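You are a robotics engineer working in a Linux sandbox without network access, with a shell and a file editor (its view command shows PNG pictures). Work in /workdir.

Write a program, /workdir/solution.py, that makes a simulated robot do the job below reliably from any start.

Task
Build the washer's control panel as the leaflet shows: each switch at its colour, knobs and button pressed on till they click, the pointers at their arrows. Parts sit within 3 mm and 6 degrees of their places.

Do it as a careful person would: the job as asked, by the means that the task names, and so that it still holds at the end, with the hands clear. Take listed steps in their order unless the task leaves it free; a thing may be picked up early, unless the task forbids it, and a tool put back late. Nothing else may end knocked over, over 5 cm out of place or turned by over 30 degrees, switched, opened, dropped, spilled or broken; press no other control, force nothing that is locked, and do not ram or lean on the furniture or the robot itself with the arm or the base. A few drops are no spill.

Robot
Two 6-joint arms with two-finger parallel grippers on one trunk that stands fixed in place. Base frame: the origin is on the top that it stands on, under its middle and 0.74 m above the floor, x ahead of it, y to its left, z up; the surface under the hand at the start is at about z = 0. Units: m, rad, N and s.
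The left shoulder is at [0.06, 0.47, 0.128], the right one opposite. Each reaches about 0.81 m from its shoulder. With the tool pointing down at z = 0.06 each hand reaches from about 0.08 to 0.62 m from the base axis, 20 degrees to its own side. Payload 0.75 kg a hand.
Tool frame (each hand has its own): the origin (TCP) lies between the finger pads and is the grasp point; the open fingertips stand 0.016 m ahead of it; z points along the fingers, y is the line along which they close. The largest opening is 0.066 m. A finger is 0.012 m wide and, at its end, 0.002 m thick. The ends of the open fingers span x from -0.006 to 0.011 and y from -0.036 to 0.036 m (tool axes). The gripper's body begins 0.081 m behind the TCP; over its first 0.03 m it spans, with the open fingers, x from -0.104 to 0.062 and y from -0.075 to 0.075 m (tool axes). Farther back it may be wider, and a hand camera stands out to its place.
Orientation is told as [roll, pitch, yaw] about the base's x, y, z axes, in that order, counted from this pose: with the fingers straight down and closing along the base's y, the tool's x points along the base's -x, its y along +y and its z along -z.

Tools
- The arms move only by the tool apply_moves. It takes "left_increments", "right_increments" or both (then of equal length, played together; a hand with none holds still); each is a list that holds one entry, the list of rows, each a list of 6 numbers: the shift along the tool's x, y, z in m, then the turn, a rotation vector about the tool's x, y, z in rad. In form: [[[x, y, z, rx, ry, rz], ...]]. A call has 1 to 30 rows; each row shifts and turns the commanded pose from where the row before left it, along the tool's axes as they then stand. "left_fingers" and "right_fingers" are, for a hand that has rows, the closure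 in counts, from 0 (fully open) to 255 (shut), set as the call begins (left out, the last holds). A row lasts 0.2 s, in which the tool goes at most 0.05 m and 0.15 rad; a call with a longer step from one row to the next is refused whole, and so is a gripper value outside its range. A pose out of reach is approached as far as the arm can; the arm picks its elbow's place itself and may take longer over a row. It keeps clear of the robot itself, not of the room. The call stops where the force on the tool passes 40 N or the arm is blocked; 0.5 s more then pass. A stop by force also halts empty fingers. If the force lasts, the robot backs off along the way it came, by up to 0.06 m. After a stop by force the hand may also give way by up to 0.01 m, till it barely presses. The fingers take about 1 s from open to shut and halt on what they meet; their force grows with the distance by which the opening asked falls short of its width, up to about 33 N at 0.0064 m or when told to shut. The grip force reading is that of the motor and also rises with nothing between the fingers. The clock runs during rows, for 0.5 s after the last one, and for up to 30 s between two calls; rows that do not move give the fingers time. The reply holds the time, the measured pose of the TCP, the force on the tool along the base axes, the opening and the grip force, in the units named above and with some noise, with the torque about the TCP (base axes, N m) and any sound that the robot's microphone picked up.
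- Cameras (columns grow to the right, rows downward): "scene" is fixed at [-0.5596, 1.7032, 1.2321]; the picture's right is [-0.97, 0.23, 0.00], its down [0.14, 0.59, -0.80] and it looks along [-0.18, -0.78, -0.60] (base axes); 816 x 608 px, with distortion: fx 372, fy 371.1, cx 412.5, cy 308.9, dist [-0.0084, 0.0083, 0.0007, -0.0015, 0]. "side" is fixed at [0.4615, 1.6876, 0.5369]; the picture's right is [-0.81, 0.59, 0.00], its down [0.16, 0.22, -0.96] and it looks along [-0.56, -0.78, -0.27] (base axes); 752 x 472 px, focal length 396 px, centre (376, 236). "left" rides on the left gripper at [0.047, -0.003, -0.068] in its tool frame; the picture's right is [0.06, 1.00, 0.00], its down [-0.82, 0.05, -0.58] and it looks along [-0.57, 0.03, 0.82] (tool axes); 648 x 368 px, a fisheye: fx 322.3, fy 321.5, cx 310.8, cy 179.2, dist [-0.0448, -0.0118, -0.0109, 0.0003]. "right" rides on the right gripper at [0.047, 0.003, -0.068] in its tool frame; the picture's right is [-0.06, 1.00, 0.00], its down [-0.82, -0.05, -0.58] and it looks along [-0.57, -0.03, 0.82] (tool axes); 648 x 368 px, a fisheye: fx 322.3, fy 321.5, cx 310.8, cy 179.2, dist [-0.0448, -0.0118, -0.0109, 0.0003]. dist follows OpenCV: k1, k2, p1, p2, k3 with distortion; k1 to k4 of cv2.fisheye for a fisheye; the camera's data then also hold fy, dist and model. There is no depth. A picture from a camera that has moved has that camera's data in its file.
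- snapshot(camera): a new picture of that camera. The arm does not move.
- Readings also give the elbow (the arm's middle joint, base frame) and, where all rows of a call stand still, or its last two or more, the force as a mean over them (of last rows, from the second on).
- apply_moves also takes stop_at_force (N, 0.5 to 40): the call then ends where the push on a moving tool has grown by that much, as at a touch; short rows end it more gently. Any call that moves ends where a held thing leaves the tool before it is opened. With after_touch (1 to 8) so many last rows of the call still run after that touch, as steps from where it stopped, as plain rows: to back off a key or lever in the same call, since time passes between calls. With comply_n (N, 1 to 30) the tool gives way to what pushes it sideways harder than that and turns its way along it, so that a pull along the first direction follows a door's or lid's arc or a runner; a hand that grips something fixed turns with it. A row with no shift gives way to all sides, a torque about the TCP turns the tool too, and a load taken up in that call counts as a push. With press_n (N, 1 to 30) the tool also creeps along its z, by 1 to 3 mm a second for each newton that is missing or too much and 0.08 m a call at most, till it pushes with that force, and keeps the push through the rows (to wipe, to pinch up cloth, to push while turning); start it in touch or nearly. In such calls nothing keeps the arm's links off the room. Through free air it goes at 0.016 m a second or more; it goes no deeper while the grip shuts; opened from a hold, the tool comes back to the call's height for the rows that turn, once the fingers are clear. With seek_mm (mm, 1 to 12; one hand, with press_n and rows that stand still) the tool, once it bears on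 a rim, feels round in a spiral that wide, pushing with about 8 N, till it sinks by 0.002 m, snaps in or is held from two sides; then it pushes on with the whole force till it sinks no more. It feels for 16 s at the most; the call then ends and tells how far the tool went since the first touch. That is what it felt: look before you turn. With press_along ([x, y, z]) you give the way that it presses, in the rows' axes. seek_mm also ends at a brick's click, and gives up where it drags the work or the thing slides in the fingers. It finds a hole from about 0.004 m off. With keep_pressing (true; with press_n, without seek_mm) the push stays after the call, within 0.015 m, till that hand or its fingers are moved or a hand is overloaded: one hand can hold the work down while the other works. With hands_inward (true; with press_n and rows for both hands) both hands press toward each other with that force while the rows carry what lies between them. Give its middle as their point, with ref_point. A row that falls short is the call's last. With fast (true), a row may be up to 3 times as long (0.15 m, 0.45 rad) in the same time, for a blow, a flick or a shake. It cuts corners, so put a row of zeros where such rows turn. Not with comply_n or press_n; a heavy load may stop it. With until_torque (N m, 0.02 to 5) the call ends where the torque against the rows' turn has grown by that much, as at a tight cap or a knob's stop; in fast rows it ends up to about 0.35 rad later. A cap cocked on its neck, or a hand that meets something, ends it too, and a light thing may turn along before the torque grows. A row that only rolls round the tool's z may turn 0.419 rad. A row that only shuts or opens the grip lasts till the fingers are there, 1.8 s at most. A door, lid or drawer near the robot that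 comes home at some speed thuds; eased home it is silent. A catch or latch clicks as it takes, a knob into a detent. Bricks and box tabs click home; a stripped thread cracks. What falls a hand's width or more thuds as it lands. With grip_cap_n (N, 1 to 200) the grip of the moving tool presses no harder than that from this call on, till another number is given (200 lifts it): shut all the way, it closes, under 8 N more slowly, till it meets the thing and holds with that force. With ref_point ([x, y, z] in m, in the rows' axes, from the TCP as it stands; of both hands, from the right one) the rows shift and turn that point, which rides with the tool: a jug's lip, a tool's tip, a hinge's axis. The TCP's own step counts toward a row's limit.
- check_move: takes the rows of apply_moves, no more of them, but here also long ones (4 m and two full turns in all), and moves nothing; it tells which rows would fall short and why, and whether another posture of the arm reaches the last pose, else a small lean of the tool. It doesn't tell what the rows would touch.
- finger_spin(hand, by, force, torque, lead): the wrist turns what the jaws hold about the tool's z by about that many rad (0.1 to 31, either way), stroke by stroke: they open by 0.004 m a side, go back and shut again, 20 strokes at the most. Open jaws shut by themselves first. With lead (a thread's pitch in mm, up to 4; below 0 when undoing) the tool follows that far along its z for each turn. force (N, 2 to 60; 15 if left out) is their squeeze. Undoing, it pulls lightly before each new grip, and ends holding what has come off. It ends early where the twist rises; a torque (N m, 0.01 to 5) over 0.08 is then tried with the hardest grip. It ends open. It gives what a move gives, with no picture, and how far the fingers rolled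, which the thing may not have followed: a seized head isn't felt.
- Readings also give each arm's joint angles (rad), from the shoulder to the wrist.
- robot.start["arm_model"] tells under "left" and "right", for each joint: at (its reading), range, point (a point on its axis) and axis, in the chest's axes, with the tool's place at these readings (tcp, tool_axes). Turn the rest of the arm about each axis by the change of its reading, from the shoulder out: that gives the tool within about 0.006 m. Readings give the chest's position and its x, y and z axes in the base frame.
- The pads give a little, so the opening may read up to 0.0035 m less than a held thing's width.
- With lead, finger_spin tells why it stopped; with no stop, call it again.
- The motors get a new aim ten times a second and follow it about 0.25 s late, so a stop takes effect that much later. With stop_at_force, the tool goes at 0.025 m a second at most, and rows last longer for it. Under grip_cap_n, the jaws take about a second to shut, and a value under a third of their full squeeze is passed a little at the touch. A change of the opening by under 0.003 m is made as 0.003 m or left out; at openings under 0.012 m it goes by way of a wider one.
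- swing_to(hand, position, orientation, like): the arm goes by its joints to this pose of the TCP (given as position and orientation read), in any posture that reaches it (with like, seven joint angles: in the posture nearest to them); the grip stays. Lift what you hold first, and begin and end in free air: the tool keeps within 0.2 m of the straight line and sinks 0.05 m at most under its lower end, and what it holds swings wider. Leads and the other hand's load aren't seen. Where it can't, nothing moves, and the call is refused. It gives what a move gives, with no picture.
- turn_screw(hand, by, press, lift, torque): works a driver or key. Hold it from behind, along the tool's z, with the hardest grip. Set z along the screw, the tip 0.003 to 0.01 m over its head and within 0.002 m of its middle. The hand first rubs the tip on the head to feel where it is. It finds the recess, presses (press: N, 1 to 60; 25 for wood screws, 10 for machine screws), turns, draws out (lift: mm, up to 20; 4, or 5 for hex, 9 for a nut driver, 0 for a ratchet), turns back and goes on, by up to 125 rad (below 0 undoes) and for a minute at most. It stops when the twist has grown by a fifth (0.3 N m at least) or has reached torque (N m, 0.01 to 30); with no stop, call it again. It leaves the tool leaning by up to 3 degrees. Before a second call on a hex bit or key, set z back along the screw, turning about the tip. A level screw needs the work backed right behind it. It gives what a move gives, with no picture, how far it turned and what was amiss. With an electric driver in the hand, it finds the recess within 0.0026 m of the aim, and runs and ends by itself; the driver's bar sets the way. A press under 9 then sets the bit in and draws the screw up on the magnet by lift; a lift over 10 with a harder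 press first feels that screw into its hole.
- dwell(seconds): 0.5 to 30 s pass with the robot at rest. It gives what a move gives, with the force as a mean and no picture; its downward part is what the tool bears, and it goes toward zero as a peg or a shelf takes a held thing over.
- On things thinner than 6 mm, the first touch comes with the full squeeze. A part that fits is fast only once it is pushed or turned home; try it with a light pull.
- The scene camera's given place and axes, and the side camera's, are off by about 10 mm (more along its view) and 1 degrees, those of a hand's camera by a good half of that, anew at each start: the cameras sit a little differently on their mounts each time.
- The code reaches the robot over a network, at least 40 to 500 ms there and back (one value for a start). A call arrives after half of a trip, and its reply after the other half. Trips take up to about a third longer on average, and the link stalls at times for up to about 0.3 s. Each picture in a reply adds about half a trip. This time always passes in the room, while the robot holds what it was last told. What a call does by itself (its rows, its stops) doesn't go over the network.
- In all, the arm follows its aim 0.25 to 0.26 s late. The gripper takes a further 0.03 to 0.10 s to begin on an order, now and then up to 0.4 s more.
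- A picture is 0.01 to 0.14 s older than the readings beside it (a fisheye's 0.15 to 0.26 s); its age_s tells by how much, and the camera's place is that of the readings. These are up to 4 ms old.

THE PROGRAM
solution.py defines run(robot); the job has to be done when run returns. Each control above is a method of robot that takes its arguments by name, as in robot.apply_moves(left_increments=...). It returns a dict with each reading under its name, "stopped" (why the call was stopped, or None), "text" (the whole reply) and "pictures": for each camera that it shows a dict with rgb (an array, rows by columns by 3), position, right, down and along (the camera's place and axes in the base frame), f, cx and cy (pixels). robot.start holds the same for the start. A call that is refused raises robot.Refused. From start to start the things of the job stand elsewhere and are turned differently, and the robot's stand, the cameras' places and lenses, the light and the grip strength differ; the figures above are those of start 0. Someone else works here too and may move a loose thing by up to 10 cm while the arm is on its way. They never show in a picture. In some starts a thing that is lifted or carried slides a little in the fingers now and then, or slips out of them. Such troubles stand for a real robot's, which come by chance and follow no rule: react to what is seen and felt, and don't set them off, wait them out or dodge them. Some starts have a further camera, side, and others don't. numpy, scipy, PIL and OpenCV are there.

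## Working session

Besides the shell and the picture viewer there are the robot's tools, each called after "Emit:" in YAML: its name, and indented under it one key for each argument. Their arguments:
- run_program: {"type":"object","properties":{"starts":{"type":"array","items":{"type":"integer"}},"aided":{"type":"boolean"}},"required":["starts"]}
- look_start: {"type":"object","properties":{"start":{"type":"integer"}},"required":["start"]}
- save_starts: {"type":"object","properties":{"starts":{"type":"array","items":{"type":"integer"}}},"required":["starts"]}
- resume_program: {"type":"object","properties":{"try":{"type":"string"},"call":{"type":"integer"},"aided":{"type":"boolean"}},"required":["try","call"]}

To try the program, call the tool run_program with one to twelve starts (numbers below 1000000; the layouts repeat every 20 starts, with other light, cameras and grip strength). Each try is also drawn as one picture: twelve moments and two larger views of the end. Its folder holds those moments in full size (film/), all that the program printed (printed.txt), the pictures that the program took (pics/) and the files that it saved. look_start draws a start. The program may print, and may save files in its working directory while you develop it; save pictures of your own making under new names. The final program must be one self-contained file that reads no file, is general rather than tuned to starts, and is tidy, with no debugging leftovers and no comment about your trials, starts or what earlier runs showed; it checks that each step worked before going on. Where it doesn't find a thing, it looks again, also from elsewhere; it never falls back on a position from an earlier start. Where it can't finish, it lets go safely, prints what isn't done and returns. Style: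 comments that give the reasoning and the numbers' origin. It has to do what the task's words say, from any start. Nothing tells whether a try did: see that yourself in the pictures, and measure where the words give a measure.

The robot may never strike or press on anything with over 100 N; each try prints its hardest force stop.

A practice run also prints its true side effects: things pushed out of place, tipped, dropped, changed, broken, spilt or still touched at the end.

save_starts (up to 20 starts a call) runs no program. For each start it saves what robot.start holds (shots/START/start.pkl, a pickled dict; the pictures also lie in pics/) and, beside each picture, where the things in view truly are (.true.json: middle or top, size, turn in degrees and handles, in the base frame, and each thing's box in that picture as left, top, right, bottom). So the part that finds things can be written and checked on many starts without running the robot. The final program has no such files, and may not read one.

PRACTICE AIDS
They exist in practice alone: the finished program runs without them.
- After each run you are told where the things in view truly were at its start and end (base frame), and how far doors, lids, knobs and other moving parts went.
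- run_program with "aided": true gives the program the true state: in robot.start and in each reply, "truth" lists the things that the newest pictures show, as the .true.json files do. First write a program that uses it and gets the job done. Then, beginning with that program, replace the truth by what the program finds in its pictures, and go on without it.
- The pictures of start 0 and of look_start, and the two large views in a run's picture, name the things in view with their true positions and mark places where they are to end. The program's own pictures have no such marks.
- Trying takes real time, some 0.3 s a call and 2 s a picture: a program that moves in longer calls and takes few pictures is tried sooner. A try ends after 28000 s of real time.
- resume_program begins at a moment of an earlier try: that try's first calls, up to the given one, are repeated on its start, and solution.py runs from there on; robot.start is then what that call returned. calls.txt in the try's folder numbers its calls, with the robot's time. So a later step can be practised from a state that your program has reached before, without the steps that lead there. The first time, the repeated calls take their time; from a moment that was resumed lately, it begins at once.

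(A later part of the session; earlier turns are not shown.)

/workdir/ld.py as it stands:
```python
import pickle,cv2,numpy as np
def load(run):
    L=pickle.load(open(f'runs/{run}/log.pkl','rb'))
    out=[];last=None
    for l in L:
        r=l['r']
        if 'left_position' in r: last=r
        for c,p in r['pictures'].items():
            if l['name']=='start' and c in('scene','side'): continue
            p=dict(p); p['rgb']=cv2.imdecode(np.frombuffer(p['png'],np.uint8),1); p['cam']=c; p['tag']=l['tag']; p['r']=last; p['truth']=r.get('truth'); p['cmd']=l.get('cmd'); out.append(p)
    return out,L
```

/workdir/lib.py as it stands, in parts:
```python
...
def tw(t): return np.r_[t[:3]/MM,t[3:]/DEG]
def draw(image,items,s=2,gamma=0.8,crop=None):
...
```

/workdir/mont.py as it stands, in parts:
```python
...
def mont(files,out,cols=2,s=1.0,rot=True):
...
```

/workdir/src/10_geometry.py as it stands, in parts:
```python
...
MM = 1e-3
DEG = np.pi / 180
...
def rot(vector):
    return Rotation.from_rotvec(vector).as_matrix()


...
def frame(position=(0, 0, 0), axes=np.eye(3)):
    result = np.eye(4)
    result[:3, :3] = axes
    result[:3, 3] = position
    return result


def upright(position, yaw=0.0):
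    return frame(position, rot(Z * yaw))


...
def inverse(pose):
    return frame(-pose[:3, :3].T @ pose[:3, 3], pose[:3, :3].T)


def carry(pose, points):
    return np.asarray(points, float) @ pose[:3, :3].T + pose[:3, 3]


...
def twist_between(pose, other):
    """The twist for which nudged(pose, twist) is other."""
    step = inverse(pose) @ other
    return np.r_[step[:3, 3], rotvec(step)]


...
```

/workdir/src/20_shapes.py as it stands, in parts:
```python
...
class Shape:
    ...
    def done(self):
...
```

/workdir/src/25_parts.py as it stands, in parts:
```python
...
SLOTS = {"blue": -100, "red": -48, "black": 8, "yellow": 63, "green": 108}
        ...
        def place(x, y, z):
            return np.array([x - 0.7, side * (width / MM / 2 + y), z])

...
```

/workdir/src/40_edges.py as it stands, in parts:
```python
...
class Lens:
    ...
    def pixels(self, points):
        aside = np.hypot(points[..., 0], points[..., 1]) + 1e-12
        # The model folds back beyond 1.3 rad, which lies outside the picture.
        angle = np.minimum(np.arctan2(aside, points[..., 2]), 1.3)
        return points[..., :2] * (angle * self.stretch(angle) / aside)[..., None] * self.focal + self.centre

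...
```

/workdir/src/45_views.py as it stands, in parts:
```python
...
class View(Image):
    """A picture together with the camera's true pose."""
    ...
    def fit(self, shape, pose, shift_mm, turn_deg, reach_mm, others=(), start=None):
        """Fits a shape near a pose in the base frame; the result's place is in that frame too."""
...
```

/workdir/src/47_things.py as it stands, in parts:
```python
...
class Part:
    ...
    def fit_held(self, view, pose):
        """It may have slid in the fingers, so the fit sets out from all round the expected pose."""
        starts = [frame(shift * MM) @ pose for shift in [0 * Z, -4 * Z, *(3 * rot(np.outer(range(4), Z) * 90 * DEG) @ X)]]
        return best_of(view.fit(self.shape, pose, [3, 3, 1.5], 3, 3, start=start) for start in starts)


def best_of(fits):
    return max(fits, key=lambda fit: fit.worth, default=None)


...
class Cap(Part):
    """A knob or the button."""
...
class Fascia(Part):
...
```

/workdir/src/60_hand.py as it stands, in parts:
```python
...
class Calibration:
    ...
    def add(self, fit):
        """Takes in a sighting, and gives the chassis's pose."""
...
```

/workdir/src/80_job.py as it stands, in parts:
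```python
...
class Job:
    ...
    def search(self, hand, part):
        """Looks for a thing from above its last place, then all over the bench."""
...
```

```bash
cd /workdir; cat > rv.py <<'EOF'
from lib import *
import types,re
def note(*a): pass
def tpose(t):
    if 'fascia' in t['name']: return frame(t['centre'], rot(Z * t['yaw'] * DEG) @ rot(-X * t['tilt'] * DEG)) @ frame([0, 0, -0.0105])
    return upright([t['centre'][0], t['centre'][1], t['foot_top_z'][0]], t['yaw'] * DEG) @ frame([0, -0.0052 if 'switch' in t['name'] else 0, 0])
def getlog(run): return pickle.load(open(f'/workdir/runs/{run}/log.pkl','rb'))
def mkview(L,i):
    l=L[i]; v=l['view']; p=dict(l['r']['pictures'][v['side']]); p['rgb']=cv2.imdecode(np.frombuffer(p['png'],np.uint8),1)
    tool=v['base_cam']@v['cam_tool']
    h=types.SimpleNamespace(balance=v['balance'],joints=v['joints'],cam_tool=v['cam_tool'],width=v['width'],side=v['side'],tool=tool,pose_at=lambda j:tool)
    w=View(p,h); w.truth=l['r'].get('truth') or []; w.i=i; w.tool=tool; return w
def tagged(run):
    """(index, kind, rest of the line) for notes that came from a view"""
    for ln in open(f'/workdir/runs/{run}/notes.txt'):
        m=re.match(r'\[(\d+) \d+\] (held|CONFIRM|hover|panel|searched|sight|CHECK|sits|seen) (.*)',ln)
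        if m: yield int(m[1]),m[2],m[3]
def tr(v,name,near=None):
    T=[t for t in v.truth if name in t['name'] and 'tray' not in t['name']]
    if not T: return None
    return T[0] if near is None else min(T,key=lambda t:np.linalg.norm(np.array(t['centre'])-near))
R7=['007_start%d'%s for s in (101,104,107,108,113,115)]
EOF
cat > a1.py <<'EOF'
from rv import *
ims=[]
for run in R7:
    L=getlog(run); done=set()
    for i,k,rest in tagged(run):
        if 'fascia' in rest and k in('held','CONFIRM') :
            print(run,i,k,rest)
            if k in done: continue
            done.add(k)
            v=mkview(L,i); t=tr(v,'fascia'); 
            if run[-3:] in('113','115','104'):
                f=v.fit(Fascia().shape,tpose(t),6,[0.3,0.3,1],5); print('    ',f.worth,tw(twist_between(tpose(t),f.place)))
                ims.append(draw(v,[(Fascia().shape,f.pose)],s=1.5))
print(t)
cv2.imwrite('v/a.png',mont(ims,2))
EOF
cat mont.py; python3 a1.py
```

```text
import cv2,sys,numpy as np
def mont(files,out,cols=2,s=1.0,rot=True):
    ims=[]
    for f in files:
        im=cv2.imread(f) if isinstance(f,str) else f
        if rot: im=im[::-1,::-1]
        im=cv2.resize(im,None,fx=s,fy=s,interpolation=cv2.INTER_CUBIC)
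        if isinstance(f,str): cv2.putText(im,f.split('/')[-1][:-4],(3,14),0,0.5,(0,255,255),1)
        ims.append(im)
    while len(ims)%cols: ims.append(np.zeros_like(ims[0]))
    cv2.imwrite(out,np.vstack([np.hstack(ims[i:i+cols]) for i in range(0,len(ims),cols)]))
if __name__=='__main__':
    mont(sys.argv[4:],sys.argv[1],int(sys.argv[2]),float(sys.argv[3]))
007_start101 325 held fascia w0.62 n61 [347  38  66] 167 err [ 2.1  3.3  1.5 -1.8 -0.1 -0.3] tilt0 [ 0.5  1.5  0.6 -1.7 -0.3  0.2]
007_start101 345 held fascia w0.52 n77 [346  40  58] 167 err [ 3.3  3.4  1.2  4.5 -2.  -0.5] tilt3 [ 0.9 -0.8  0.2  0.7 -2.8 -0.2]
007_start101 364 CONFIRM fascia w0.65 n149 [347  38  36] 167 err [ 1.4  3.4  1.2 -3.1  0.4 -0.3] tilt0 [-0.7  1.2  1.4 -3.2  0.2 -0.2] 
007_start104 337 held fascia w0.55 n52 [218  25  59] 42 err [-0.6 -2.8  0.5 -0.4 -0.2  0.1] tilt0 [ 1.6  0.5 -0.8 -0.3  0.  -0.1]
     0.5523024990007347 [-0.76 -2.61  0.82 -0.1   0.03 -0.03]
007_start104 361 CONFIRM fascia w0.75 n182 [215  23  34] 43 err [-1.6 -2.9 -0.9 -0.7 -0.2 -0.4] tilt0 [-0.8  0.4  0.4 -0.7 -0.1  0.3] 
     0.7300760143880414 [-2.03 -2.66 -0.24 -0.23 -0.04 -0.44]
007_start107 416 held fascia w0.59 n107 [259   6  68] -167 err [ 0.4 -3.5 -0.4  0.7 -0.9  0. ] tilt1 [ 0.8 -0.2  0.6 -0.4 -1.1 -0.2]
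007_start107 440 CONFIRM fascia w0.72 n195 [263   7  34] -167 err [-0.1 -2.7 -0.6 -0.1  0.  -0.1] tilt0 [-0.2 -0.3  0.2 -0.2 -0.2  0.2] 
007_start108 397 held fascia w0.59 n93 [293 -15  66] 174 err [ 1.6 -1.3  1.3  0.4 -0.1  0.6] tilt0 [ 0.9  0.4  0.3  0.4 -0.6 -0.2]
007_start108 412 held fascia w0.58 n94 [292 -14  63] 174 err [ 1.2 -1.4  0.4  0.2  0.1  0.3] tilt1 [-0.1 -0.1  0.9 -0.7 -0.2 -0. ]
007_start108 432 CONFIRM fascia w0.70 n183 [291 -15  34] 174 err [ 2.5 -2.  -0.1 -0.7  0.2 -0.1] tilt0 [ 0.9 -0.   0.7 -0.8  0.1 -0. ] 
007_start113 413 held fascia w0.65 n52 [253   3  64] 11 err [ 4.5  0.1 -0.4 -2.1 -0.7  1. ] tilt0 [-0.3 -0.1  0.5 -2.3 -0.8  0.4]
     0.5352485311749504 [ 3.85 -0.09  0.79  0.03  0.01  0.44]
007_start113 436 CONFIRM fascia w0.65 n133 [254   5  35] 12 err [ 4.6  0.4  0.4 -2.8  0.1  0.5] tilt0 [ 0.7  0.2  0.5 -2.9  0.1  0.1] 
     0.6172975882276177 [ 6.98  1.1   3.14 -0.12 -0.1   0.56]
007_start115 351 held fascia w0.57 n51 [249   1  63] 33 err [-2.9 -2.6  5.9  5.5 -0.3 -0.7] tilt0 [ 1.1  0.9 -0.5  5.6  0.1 -0.4]
     0.6066238324043562 [-3.23 -3.55  0.57 -0.02 -0.12 -0.55]
007_start115 368 held fascia w0.60 n50 [246  -1  59] 34 err [-3.1 -0.3  7.3  3.6  0.7 -1. ] tilt7 [ 0.1  2.2  0.7 -1.7  0.7  0.2]
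007_start115 385 held fascia w0.66 n54 [246  -4  58] 34 err [-3.3 -1.5  6.4  3.5  0.6 -0. ] tilt6 [ 0.  -0.6  1.2 -1.4  0.9  0.3]
007_start115 395 held fascia w0.60 n55 [249  -3  56] 34 err [-3.  -2.2  6.4  4.7 -1.6 -0.3] tilt3 [ 0.  -0.8 -0.3  2.1 -2.3  0.1]
007_start115 412 held fascia w0.71 n54 [247  -4  55] 34 err [-2.6 -1.1  7.4  4.3  0.8 -0.8] tilt6 [ 1.3  1.2  0.5 -0.3  0.2  0.7]
007_start115 424 held fascia w0.62 n50 [247  -5  54] 34 err [-2.5 -1.7  6.3  4.  -2.1  0.9] tilt4 [ 0.1 -1.1 -0.1 -0.2 -3.5  0.9]
{'name': 'printed fascia', 'centre': [0.25, 0.005, 0.068], 'size': [0.28, 0.084, 0.021], 'yaw': 34.0, 'tilt': 0, 'foot_top_z': [0.056, 0.079], 'handles': [[0.228, 0.037, 0.07]]}Traceback (most recent call last):
  File "/workdir/a1.py", line 15, in <module>
    cv2.imwrite('v/a.png',mont(ims,2))
                          ~~~~^^^^^^^
  File "/workdir/mont.py", line 11, in mont
    cv2.imwrite(out,np.vstack([np.hstack(ims[i:i+cols]) for i in range(0,len(ims),cols)]))
    ~~~~~~~~~~~^^^^^^^^^^^^^^^^^^^^^^^^^^^^^^^^^^^^^^^^^^^^^^^^^^^^^^^^^^^^^^^^^^^^^^^^^^^
cv2.error: OpenCV(4.12.0) :-1: error: (-5:Bad argument) in function 'imwrite'
> Overload resolution failed:
>  - Expected 'filename' to be a str or path-like object
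>  - Expected 'filename' to be a str or path-like object
```

```bash
cd /workdir; sed -i "s#cv2.imwrite('v/a.png',mont(ims,2))#mont(ims,'v/a.png',2,rot=False)#" a1.py; python3 a1.py >/dev/null
```

```text
(no output)
```

View /workdir/v/a.png

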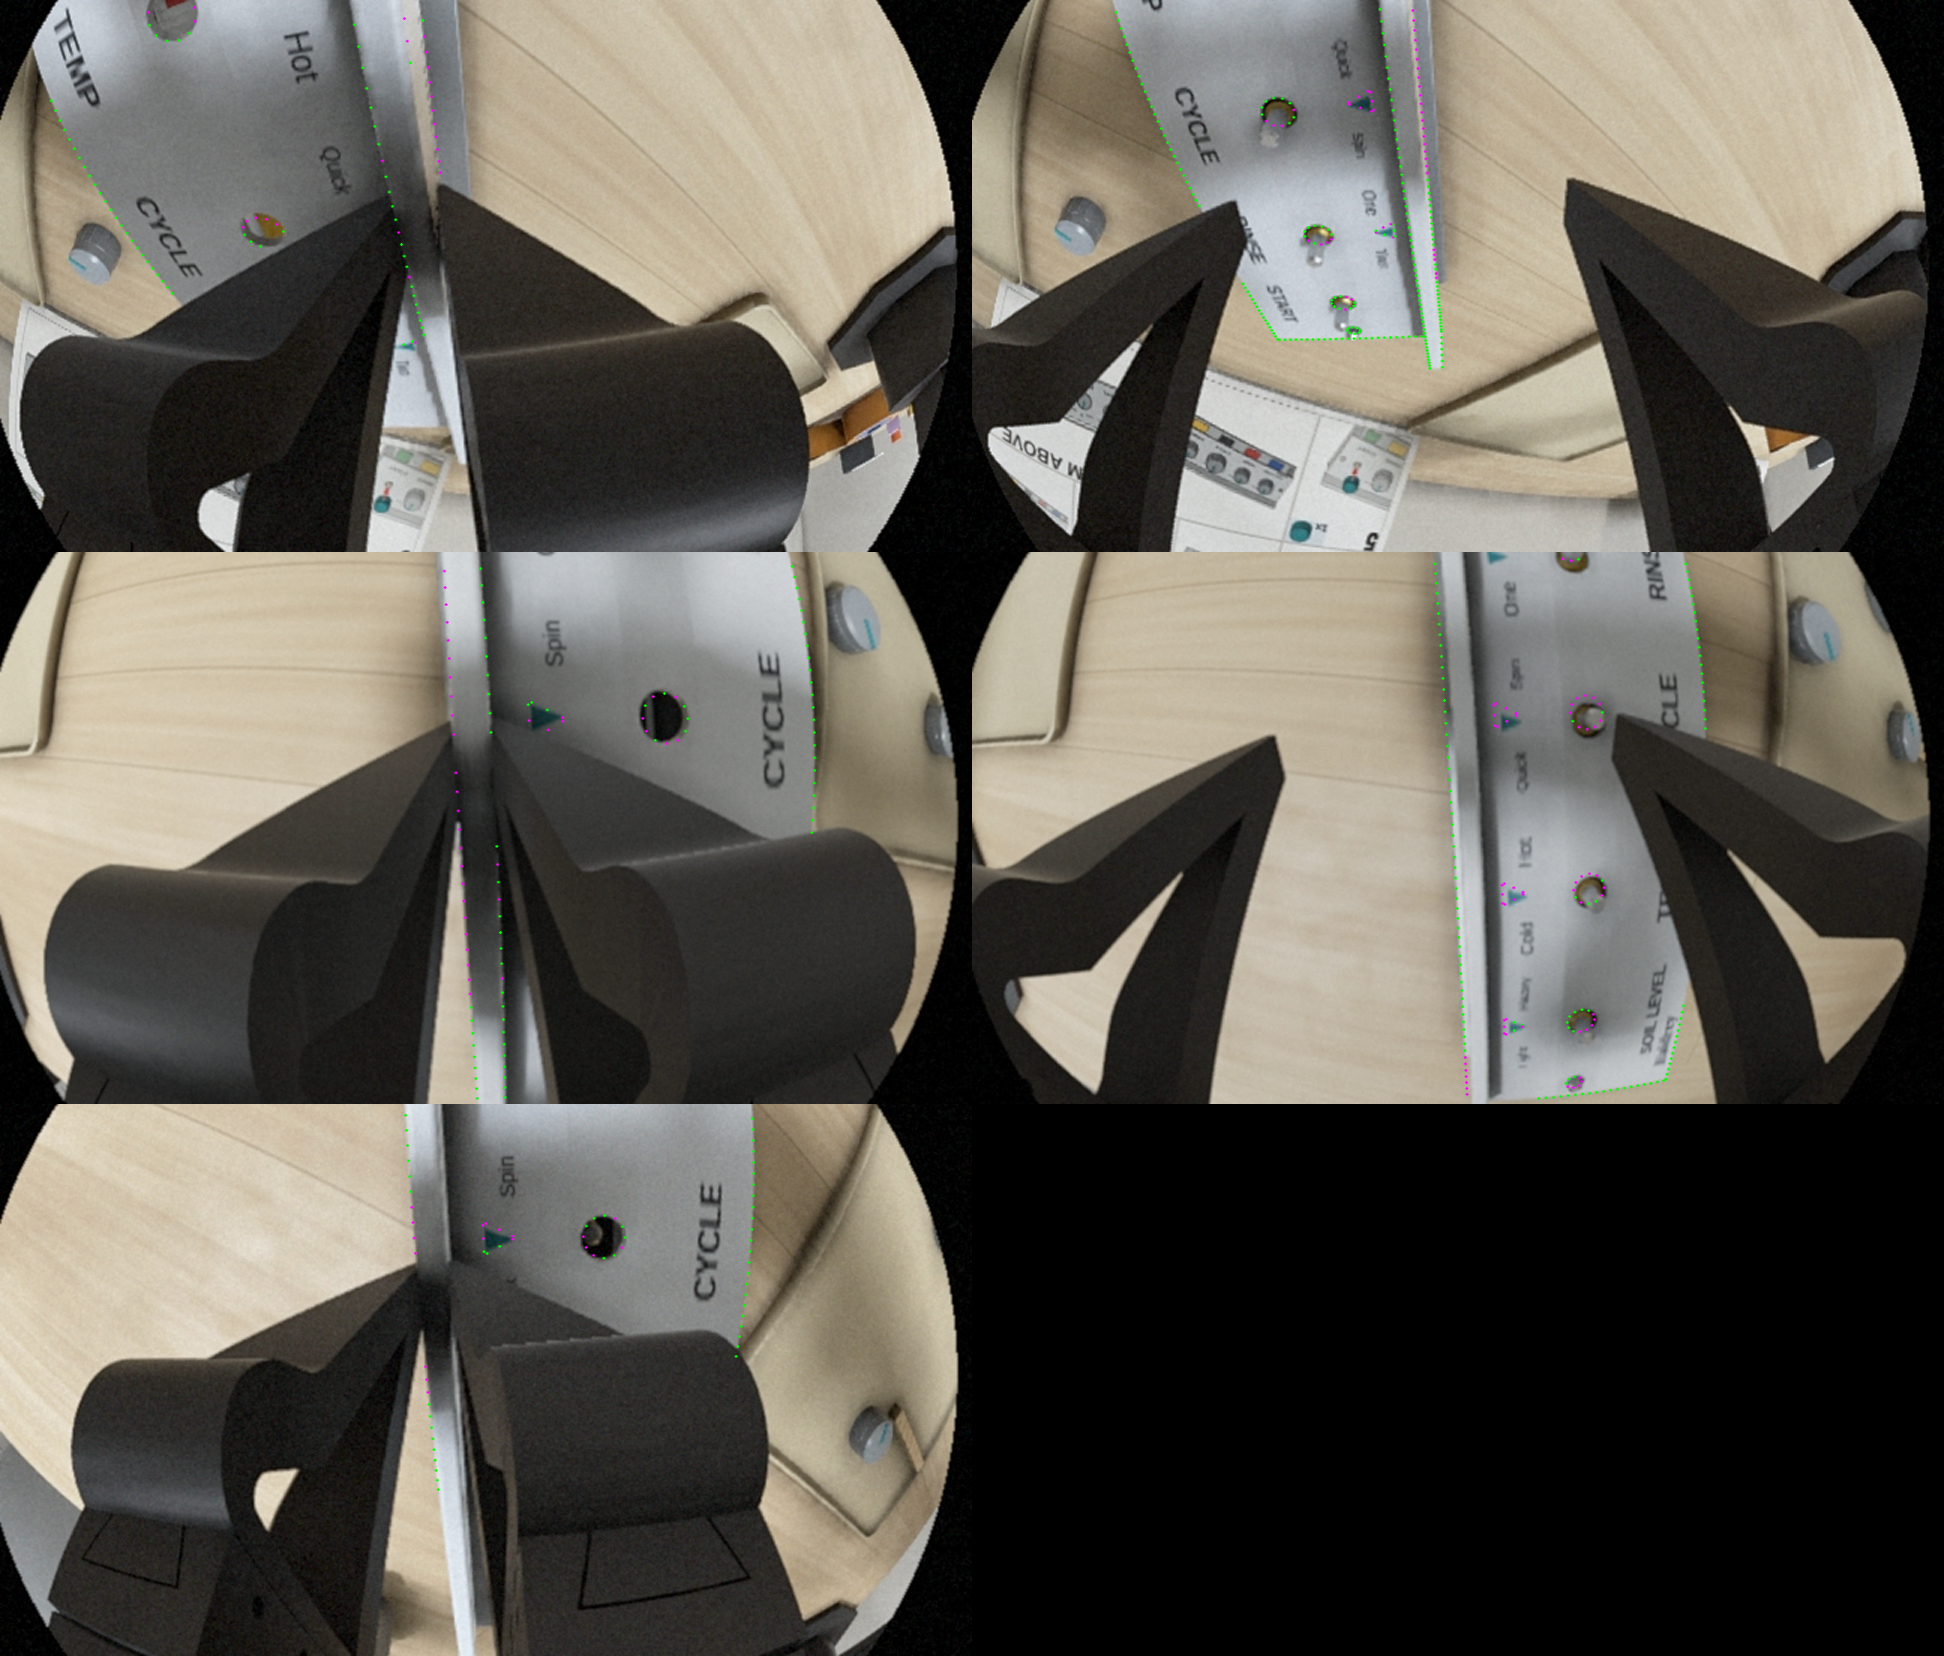

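```bash
cd /workdir; cat > a2.py <<'EOF'
from rv import *
ims=[]
F=Fascia()
for run in R7[1:4]:
    L=getlog(run)
    for i,k,rest in tagged(run):
        if k=='CONFIRM' and ('knob' in rest or 'button' in rest):
            v=mkview(L,i); t=tr(v,'fascia'); name=rest.split(' w0')[0]
            pos=np.array(re.search(r'\[([^\]]*)\]',rest)[1].split(),float)*MM
            c=tr(v,name,pos)
            T=tpose(t); T[2,3]=0.034
            f=best_of(v.fit(F.shape,T,6,[0.15,0.15,1],4,start=frame(s*MM)@T) for s in (0*Z,3*X,-3*X,3*Y,-3*Y))
            x=(inverse(T)@tpose(c))[0,3]; col=min(SLOTS,key=lambda s:abs(SLOTS[s]*MM-x)); cap=Cap(name,col)
            P=f.place@frame([SLOTS[col]*MM,0,0.004])
            g=v.fit(cap.shape,P,3,[0.2,0.2,5],3)
            print(run,i,name,'%.2f'%f.worth,tw(twist_between(T,f.place)),'%.2f'%g.worth,tw(twist_between(P,g.place)),c['foot_top_z'],c['size'])
            px=v.lens.pixels(carry(v.cam_base@P,[0,0,0.01])); x0,y0=np.clip(px-60,0,[648-120,368-120]).astype(int)
            ims.append(draw(v,[(cap.shape,v.cam_base@P)],s=3,crop=(x0,y0,x0+120,y0+120)))
mont(ims,'v/a.png',5,rot=True)
EOF
python3 a2.py
```

```text
007_start104 410 small knob 0.72 [-1.75 -3.96  0.61 -0.03  0.03 -0.67] 0.53 [ 0.05  0.4   1.6  -0.01 -0.    1.47] [0.038, 0.058] [0.029, 0.029, 0.02]
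007_start104 472 small knob 0.70 [-1.41 -3.73  0.19 -0.03  0.01  0.53] 0.49 [-0.24  0.76 -2.06  0.   -0.   -0.9 ] [0.038, 0.058] [0.029, 0.029, 0.02]
007_start104 521 large knob 0.67 [-2.48 -2.97  0.35 -0.02 -0.03  0.5 ] 0.55 [ 0.92  0.19  2.16 -0.01  0.02 -0.21] [0.038, 0.058] [0.037, 0.037, 0.02]
007_start104 575 small knob 0.74 [-1.91 -1.76  0.64  0.01  0.02 -0.44] 0.41 [-0.07  0.11  0.73  0.01  0.04 -0.44] [0.038, 0.058] [0.029, 0.029, 0.02]
007_start104 618 button 0.64 [-0.56 -2.91  0.7  -0.01  0.05 -0.52] 0.84 [-0.28  0.22  2.93  0.01  0.01  0.03] [0.038, 0.054] [0.022, 0.022, 0.016]
007_start107 493 small knob 0.76 [ 0.29 -3.05  0.29 -0.02  0.02 -0.18] 0.65 [ 0.2   0.56  2.61 -0.   -0.    0.82] [0.038, 0.058] [0.029, 0.029, 0.02]
007_start107 539 small knob 0.54 [-0.12 -4.07 -0.09 -0.02  0.02 -0.02] 0.56 [ 0.25  1.41  2.45  0.01  0.03 -0.83] [0.038, 0.058] [0.029, 0.029, 0.02]
007_start107 617 large knob 0.64 [-0.37 -3.19  0.2  -0.16  0.01 -0.15] 0.53 [ 1.52  1.32  1.48  0.07 -0.01  2.59] [0.038, 0.058] [0.037, 0.037, 0.02]
007_start107 658 small knob 0.58 [-0.47 -3.4   0.45 -0.03  0.01 -0.19] 0.53 [ 0.27  0.71  2.23  0.01  0.02 -0.73] [0.038, 0.058] [0.029, 0.029, 0.02]
007_start107 722 button 0.73 [ 0.38 -3.44  0.38 -0.01  0.08 -0.29] 0.82 [ 0.42  0.29  2.42 -0.    0.   -0.  ] [0.038, 0.054] [0.022, 0.022, 0.016]
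007_start108 485 small knob 0.80 [ 2.02 -2.48  0.97 -0.   -0.01  0.08] 0.60 [-0.33  0.91  2.    0.    0.   -0.44] [0.038, 0.058] [0.029, 0.029, 0.02]
007_start108 527 small knob 0.70 [ 3.33 -2.68  1.15 -0.03 -0.04  0.  ] 0.38 [-0.24  1.28  1.01  0.03 -0.    0.5 ] [0.038, 0.058] [0.029, 0.029, 0.02]
007_start108 595 large knob 0.78 [ 1.35 -2.3   0.82 -0.01  0.01  0.08] 0.44 [-0.34  0.04 -0.56  0.    0.01  2.44] [0.039, 0.059] [0.037, 0.037, 0.02]
007_start108 652 small knob 0.69 [ 0.72 -1.74  0.44 -0.04 -0.1  -0.15] 0.39 [ 0.46  1.21 -1.84  0.   -0.01  4.76] [0.038, 0.058] [0.029, 0.029, 0.02]
007_start108 700 button 0.66 [ 1.67 -1.31  0.69 -0.   -0.05  0.07] 0.71 [-0.15 -0.04  0.61  0.02  0.01  0.35] [0.038, 0.054] [0.022, 0.022, 0.016]
```

View /workdir/v/a.png

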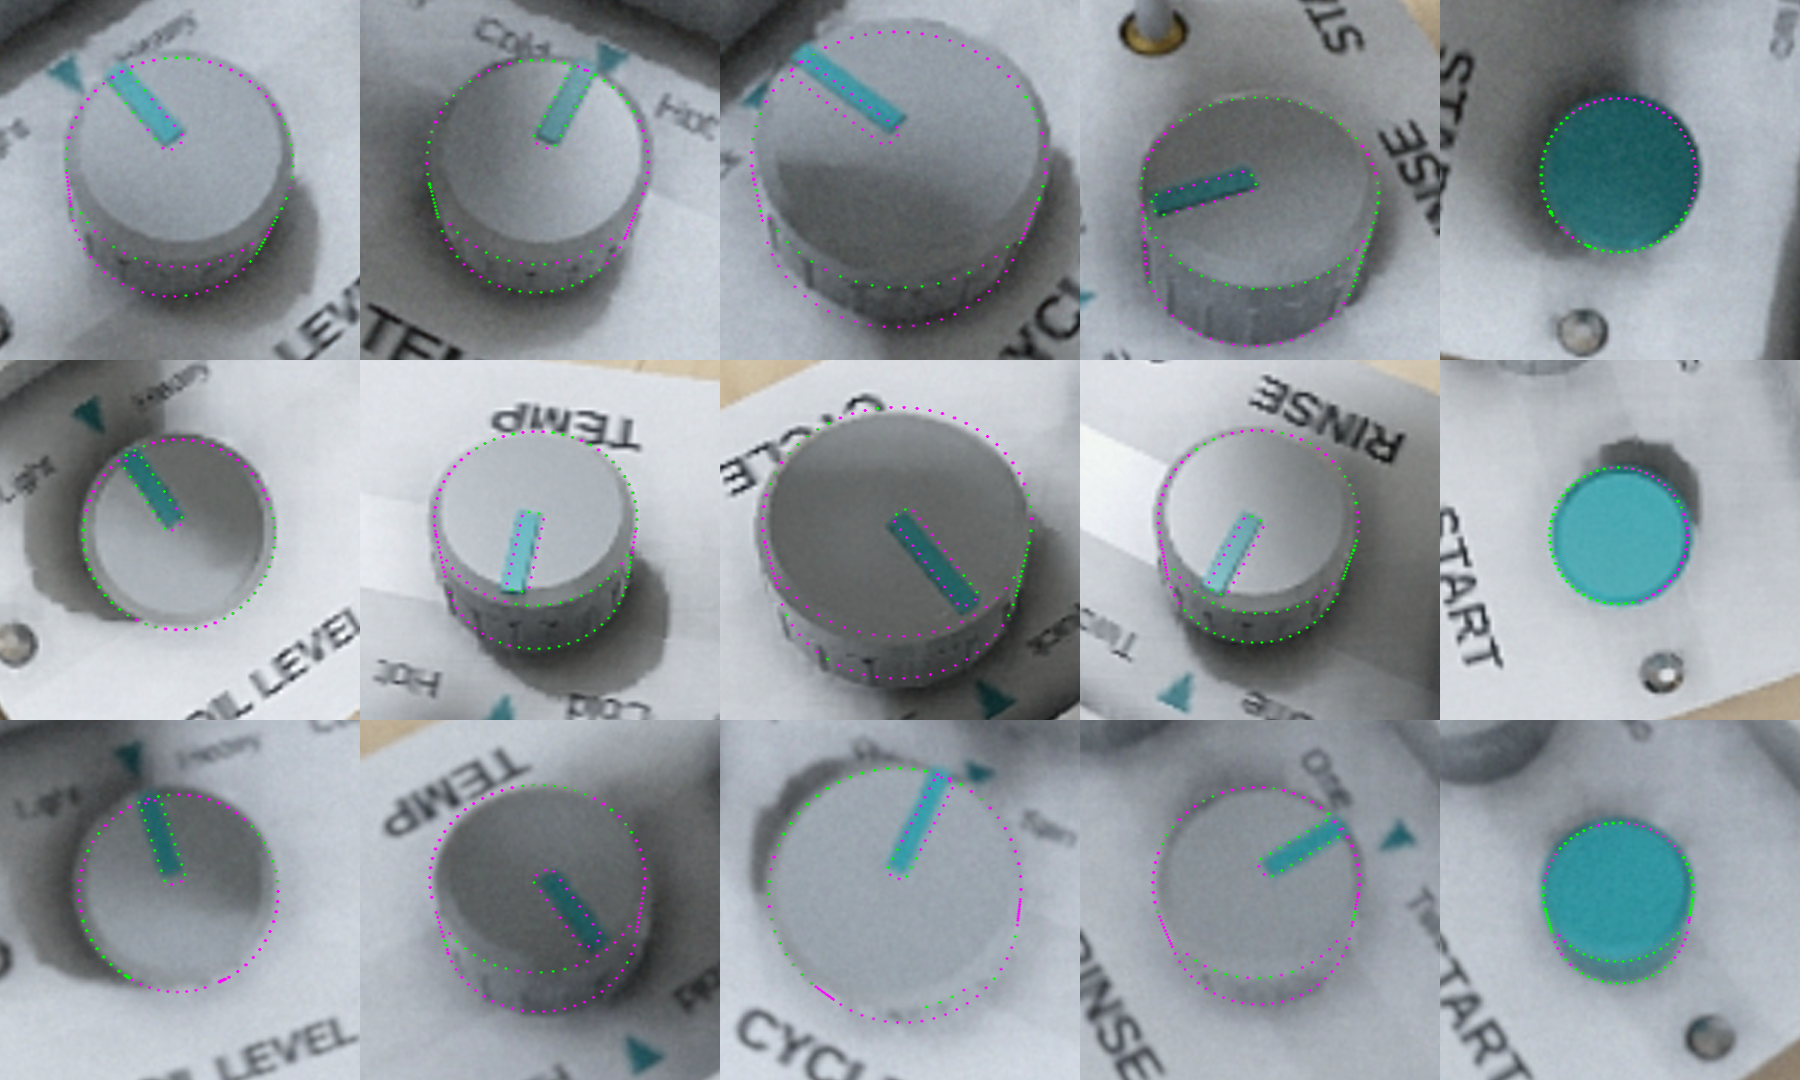

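```bash
cd /workdir; cat > a3.py <<'EOF'
from rv import *
ims=[]
for run in R7[0:5]:
    L=getlog(run); last=None
    for i,k,rest in tagged(run):
        if k=='held' and ('knob' in rest or 'button' in rest) and last!='held':
            v=mkview(L,i); name=rest.split(' w0')[0]
            pos=np.array(re.search(r'\[([^\]]*)\]',rest)[1].split(),float)*MM
            c=tr(v,name,pos); cap=Cap(name,'red')
            P=upright(pos,c['yaw']*DEG)
            g=cap.fit_held(v,P)
            px=v.lens.pixels(carry(g.pose,[0,0,0.012])); x0,y0=np.clip(px-90,0,[648-180,368-180]).astype(int)
            ims.append(draw(v,[(cap.shape,g.pose)],s=2.2,crop=(x0,y0,x0+180,y0+180))[:395,:395])
        if k!='panel': last=k
mont(ims[:20],'v/a.png',5,rot=True)
EOF
python3 a3.py
```

```text
(no output)
```

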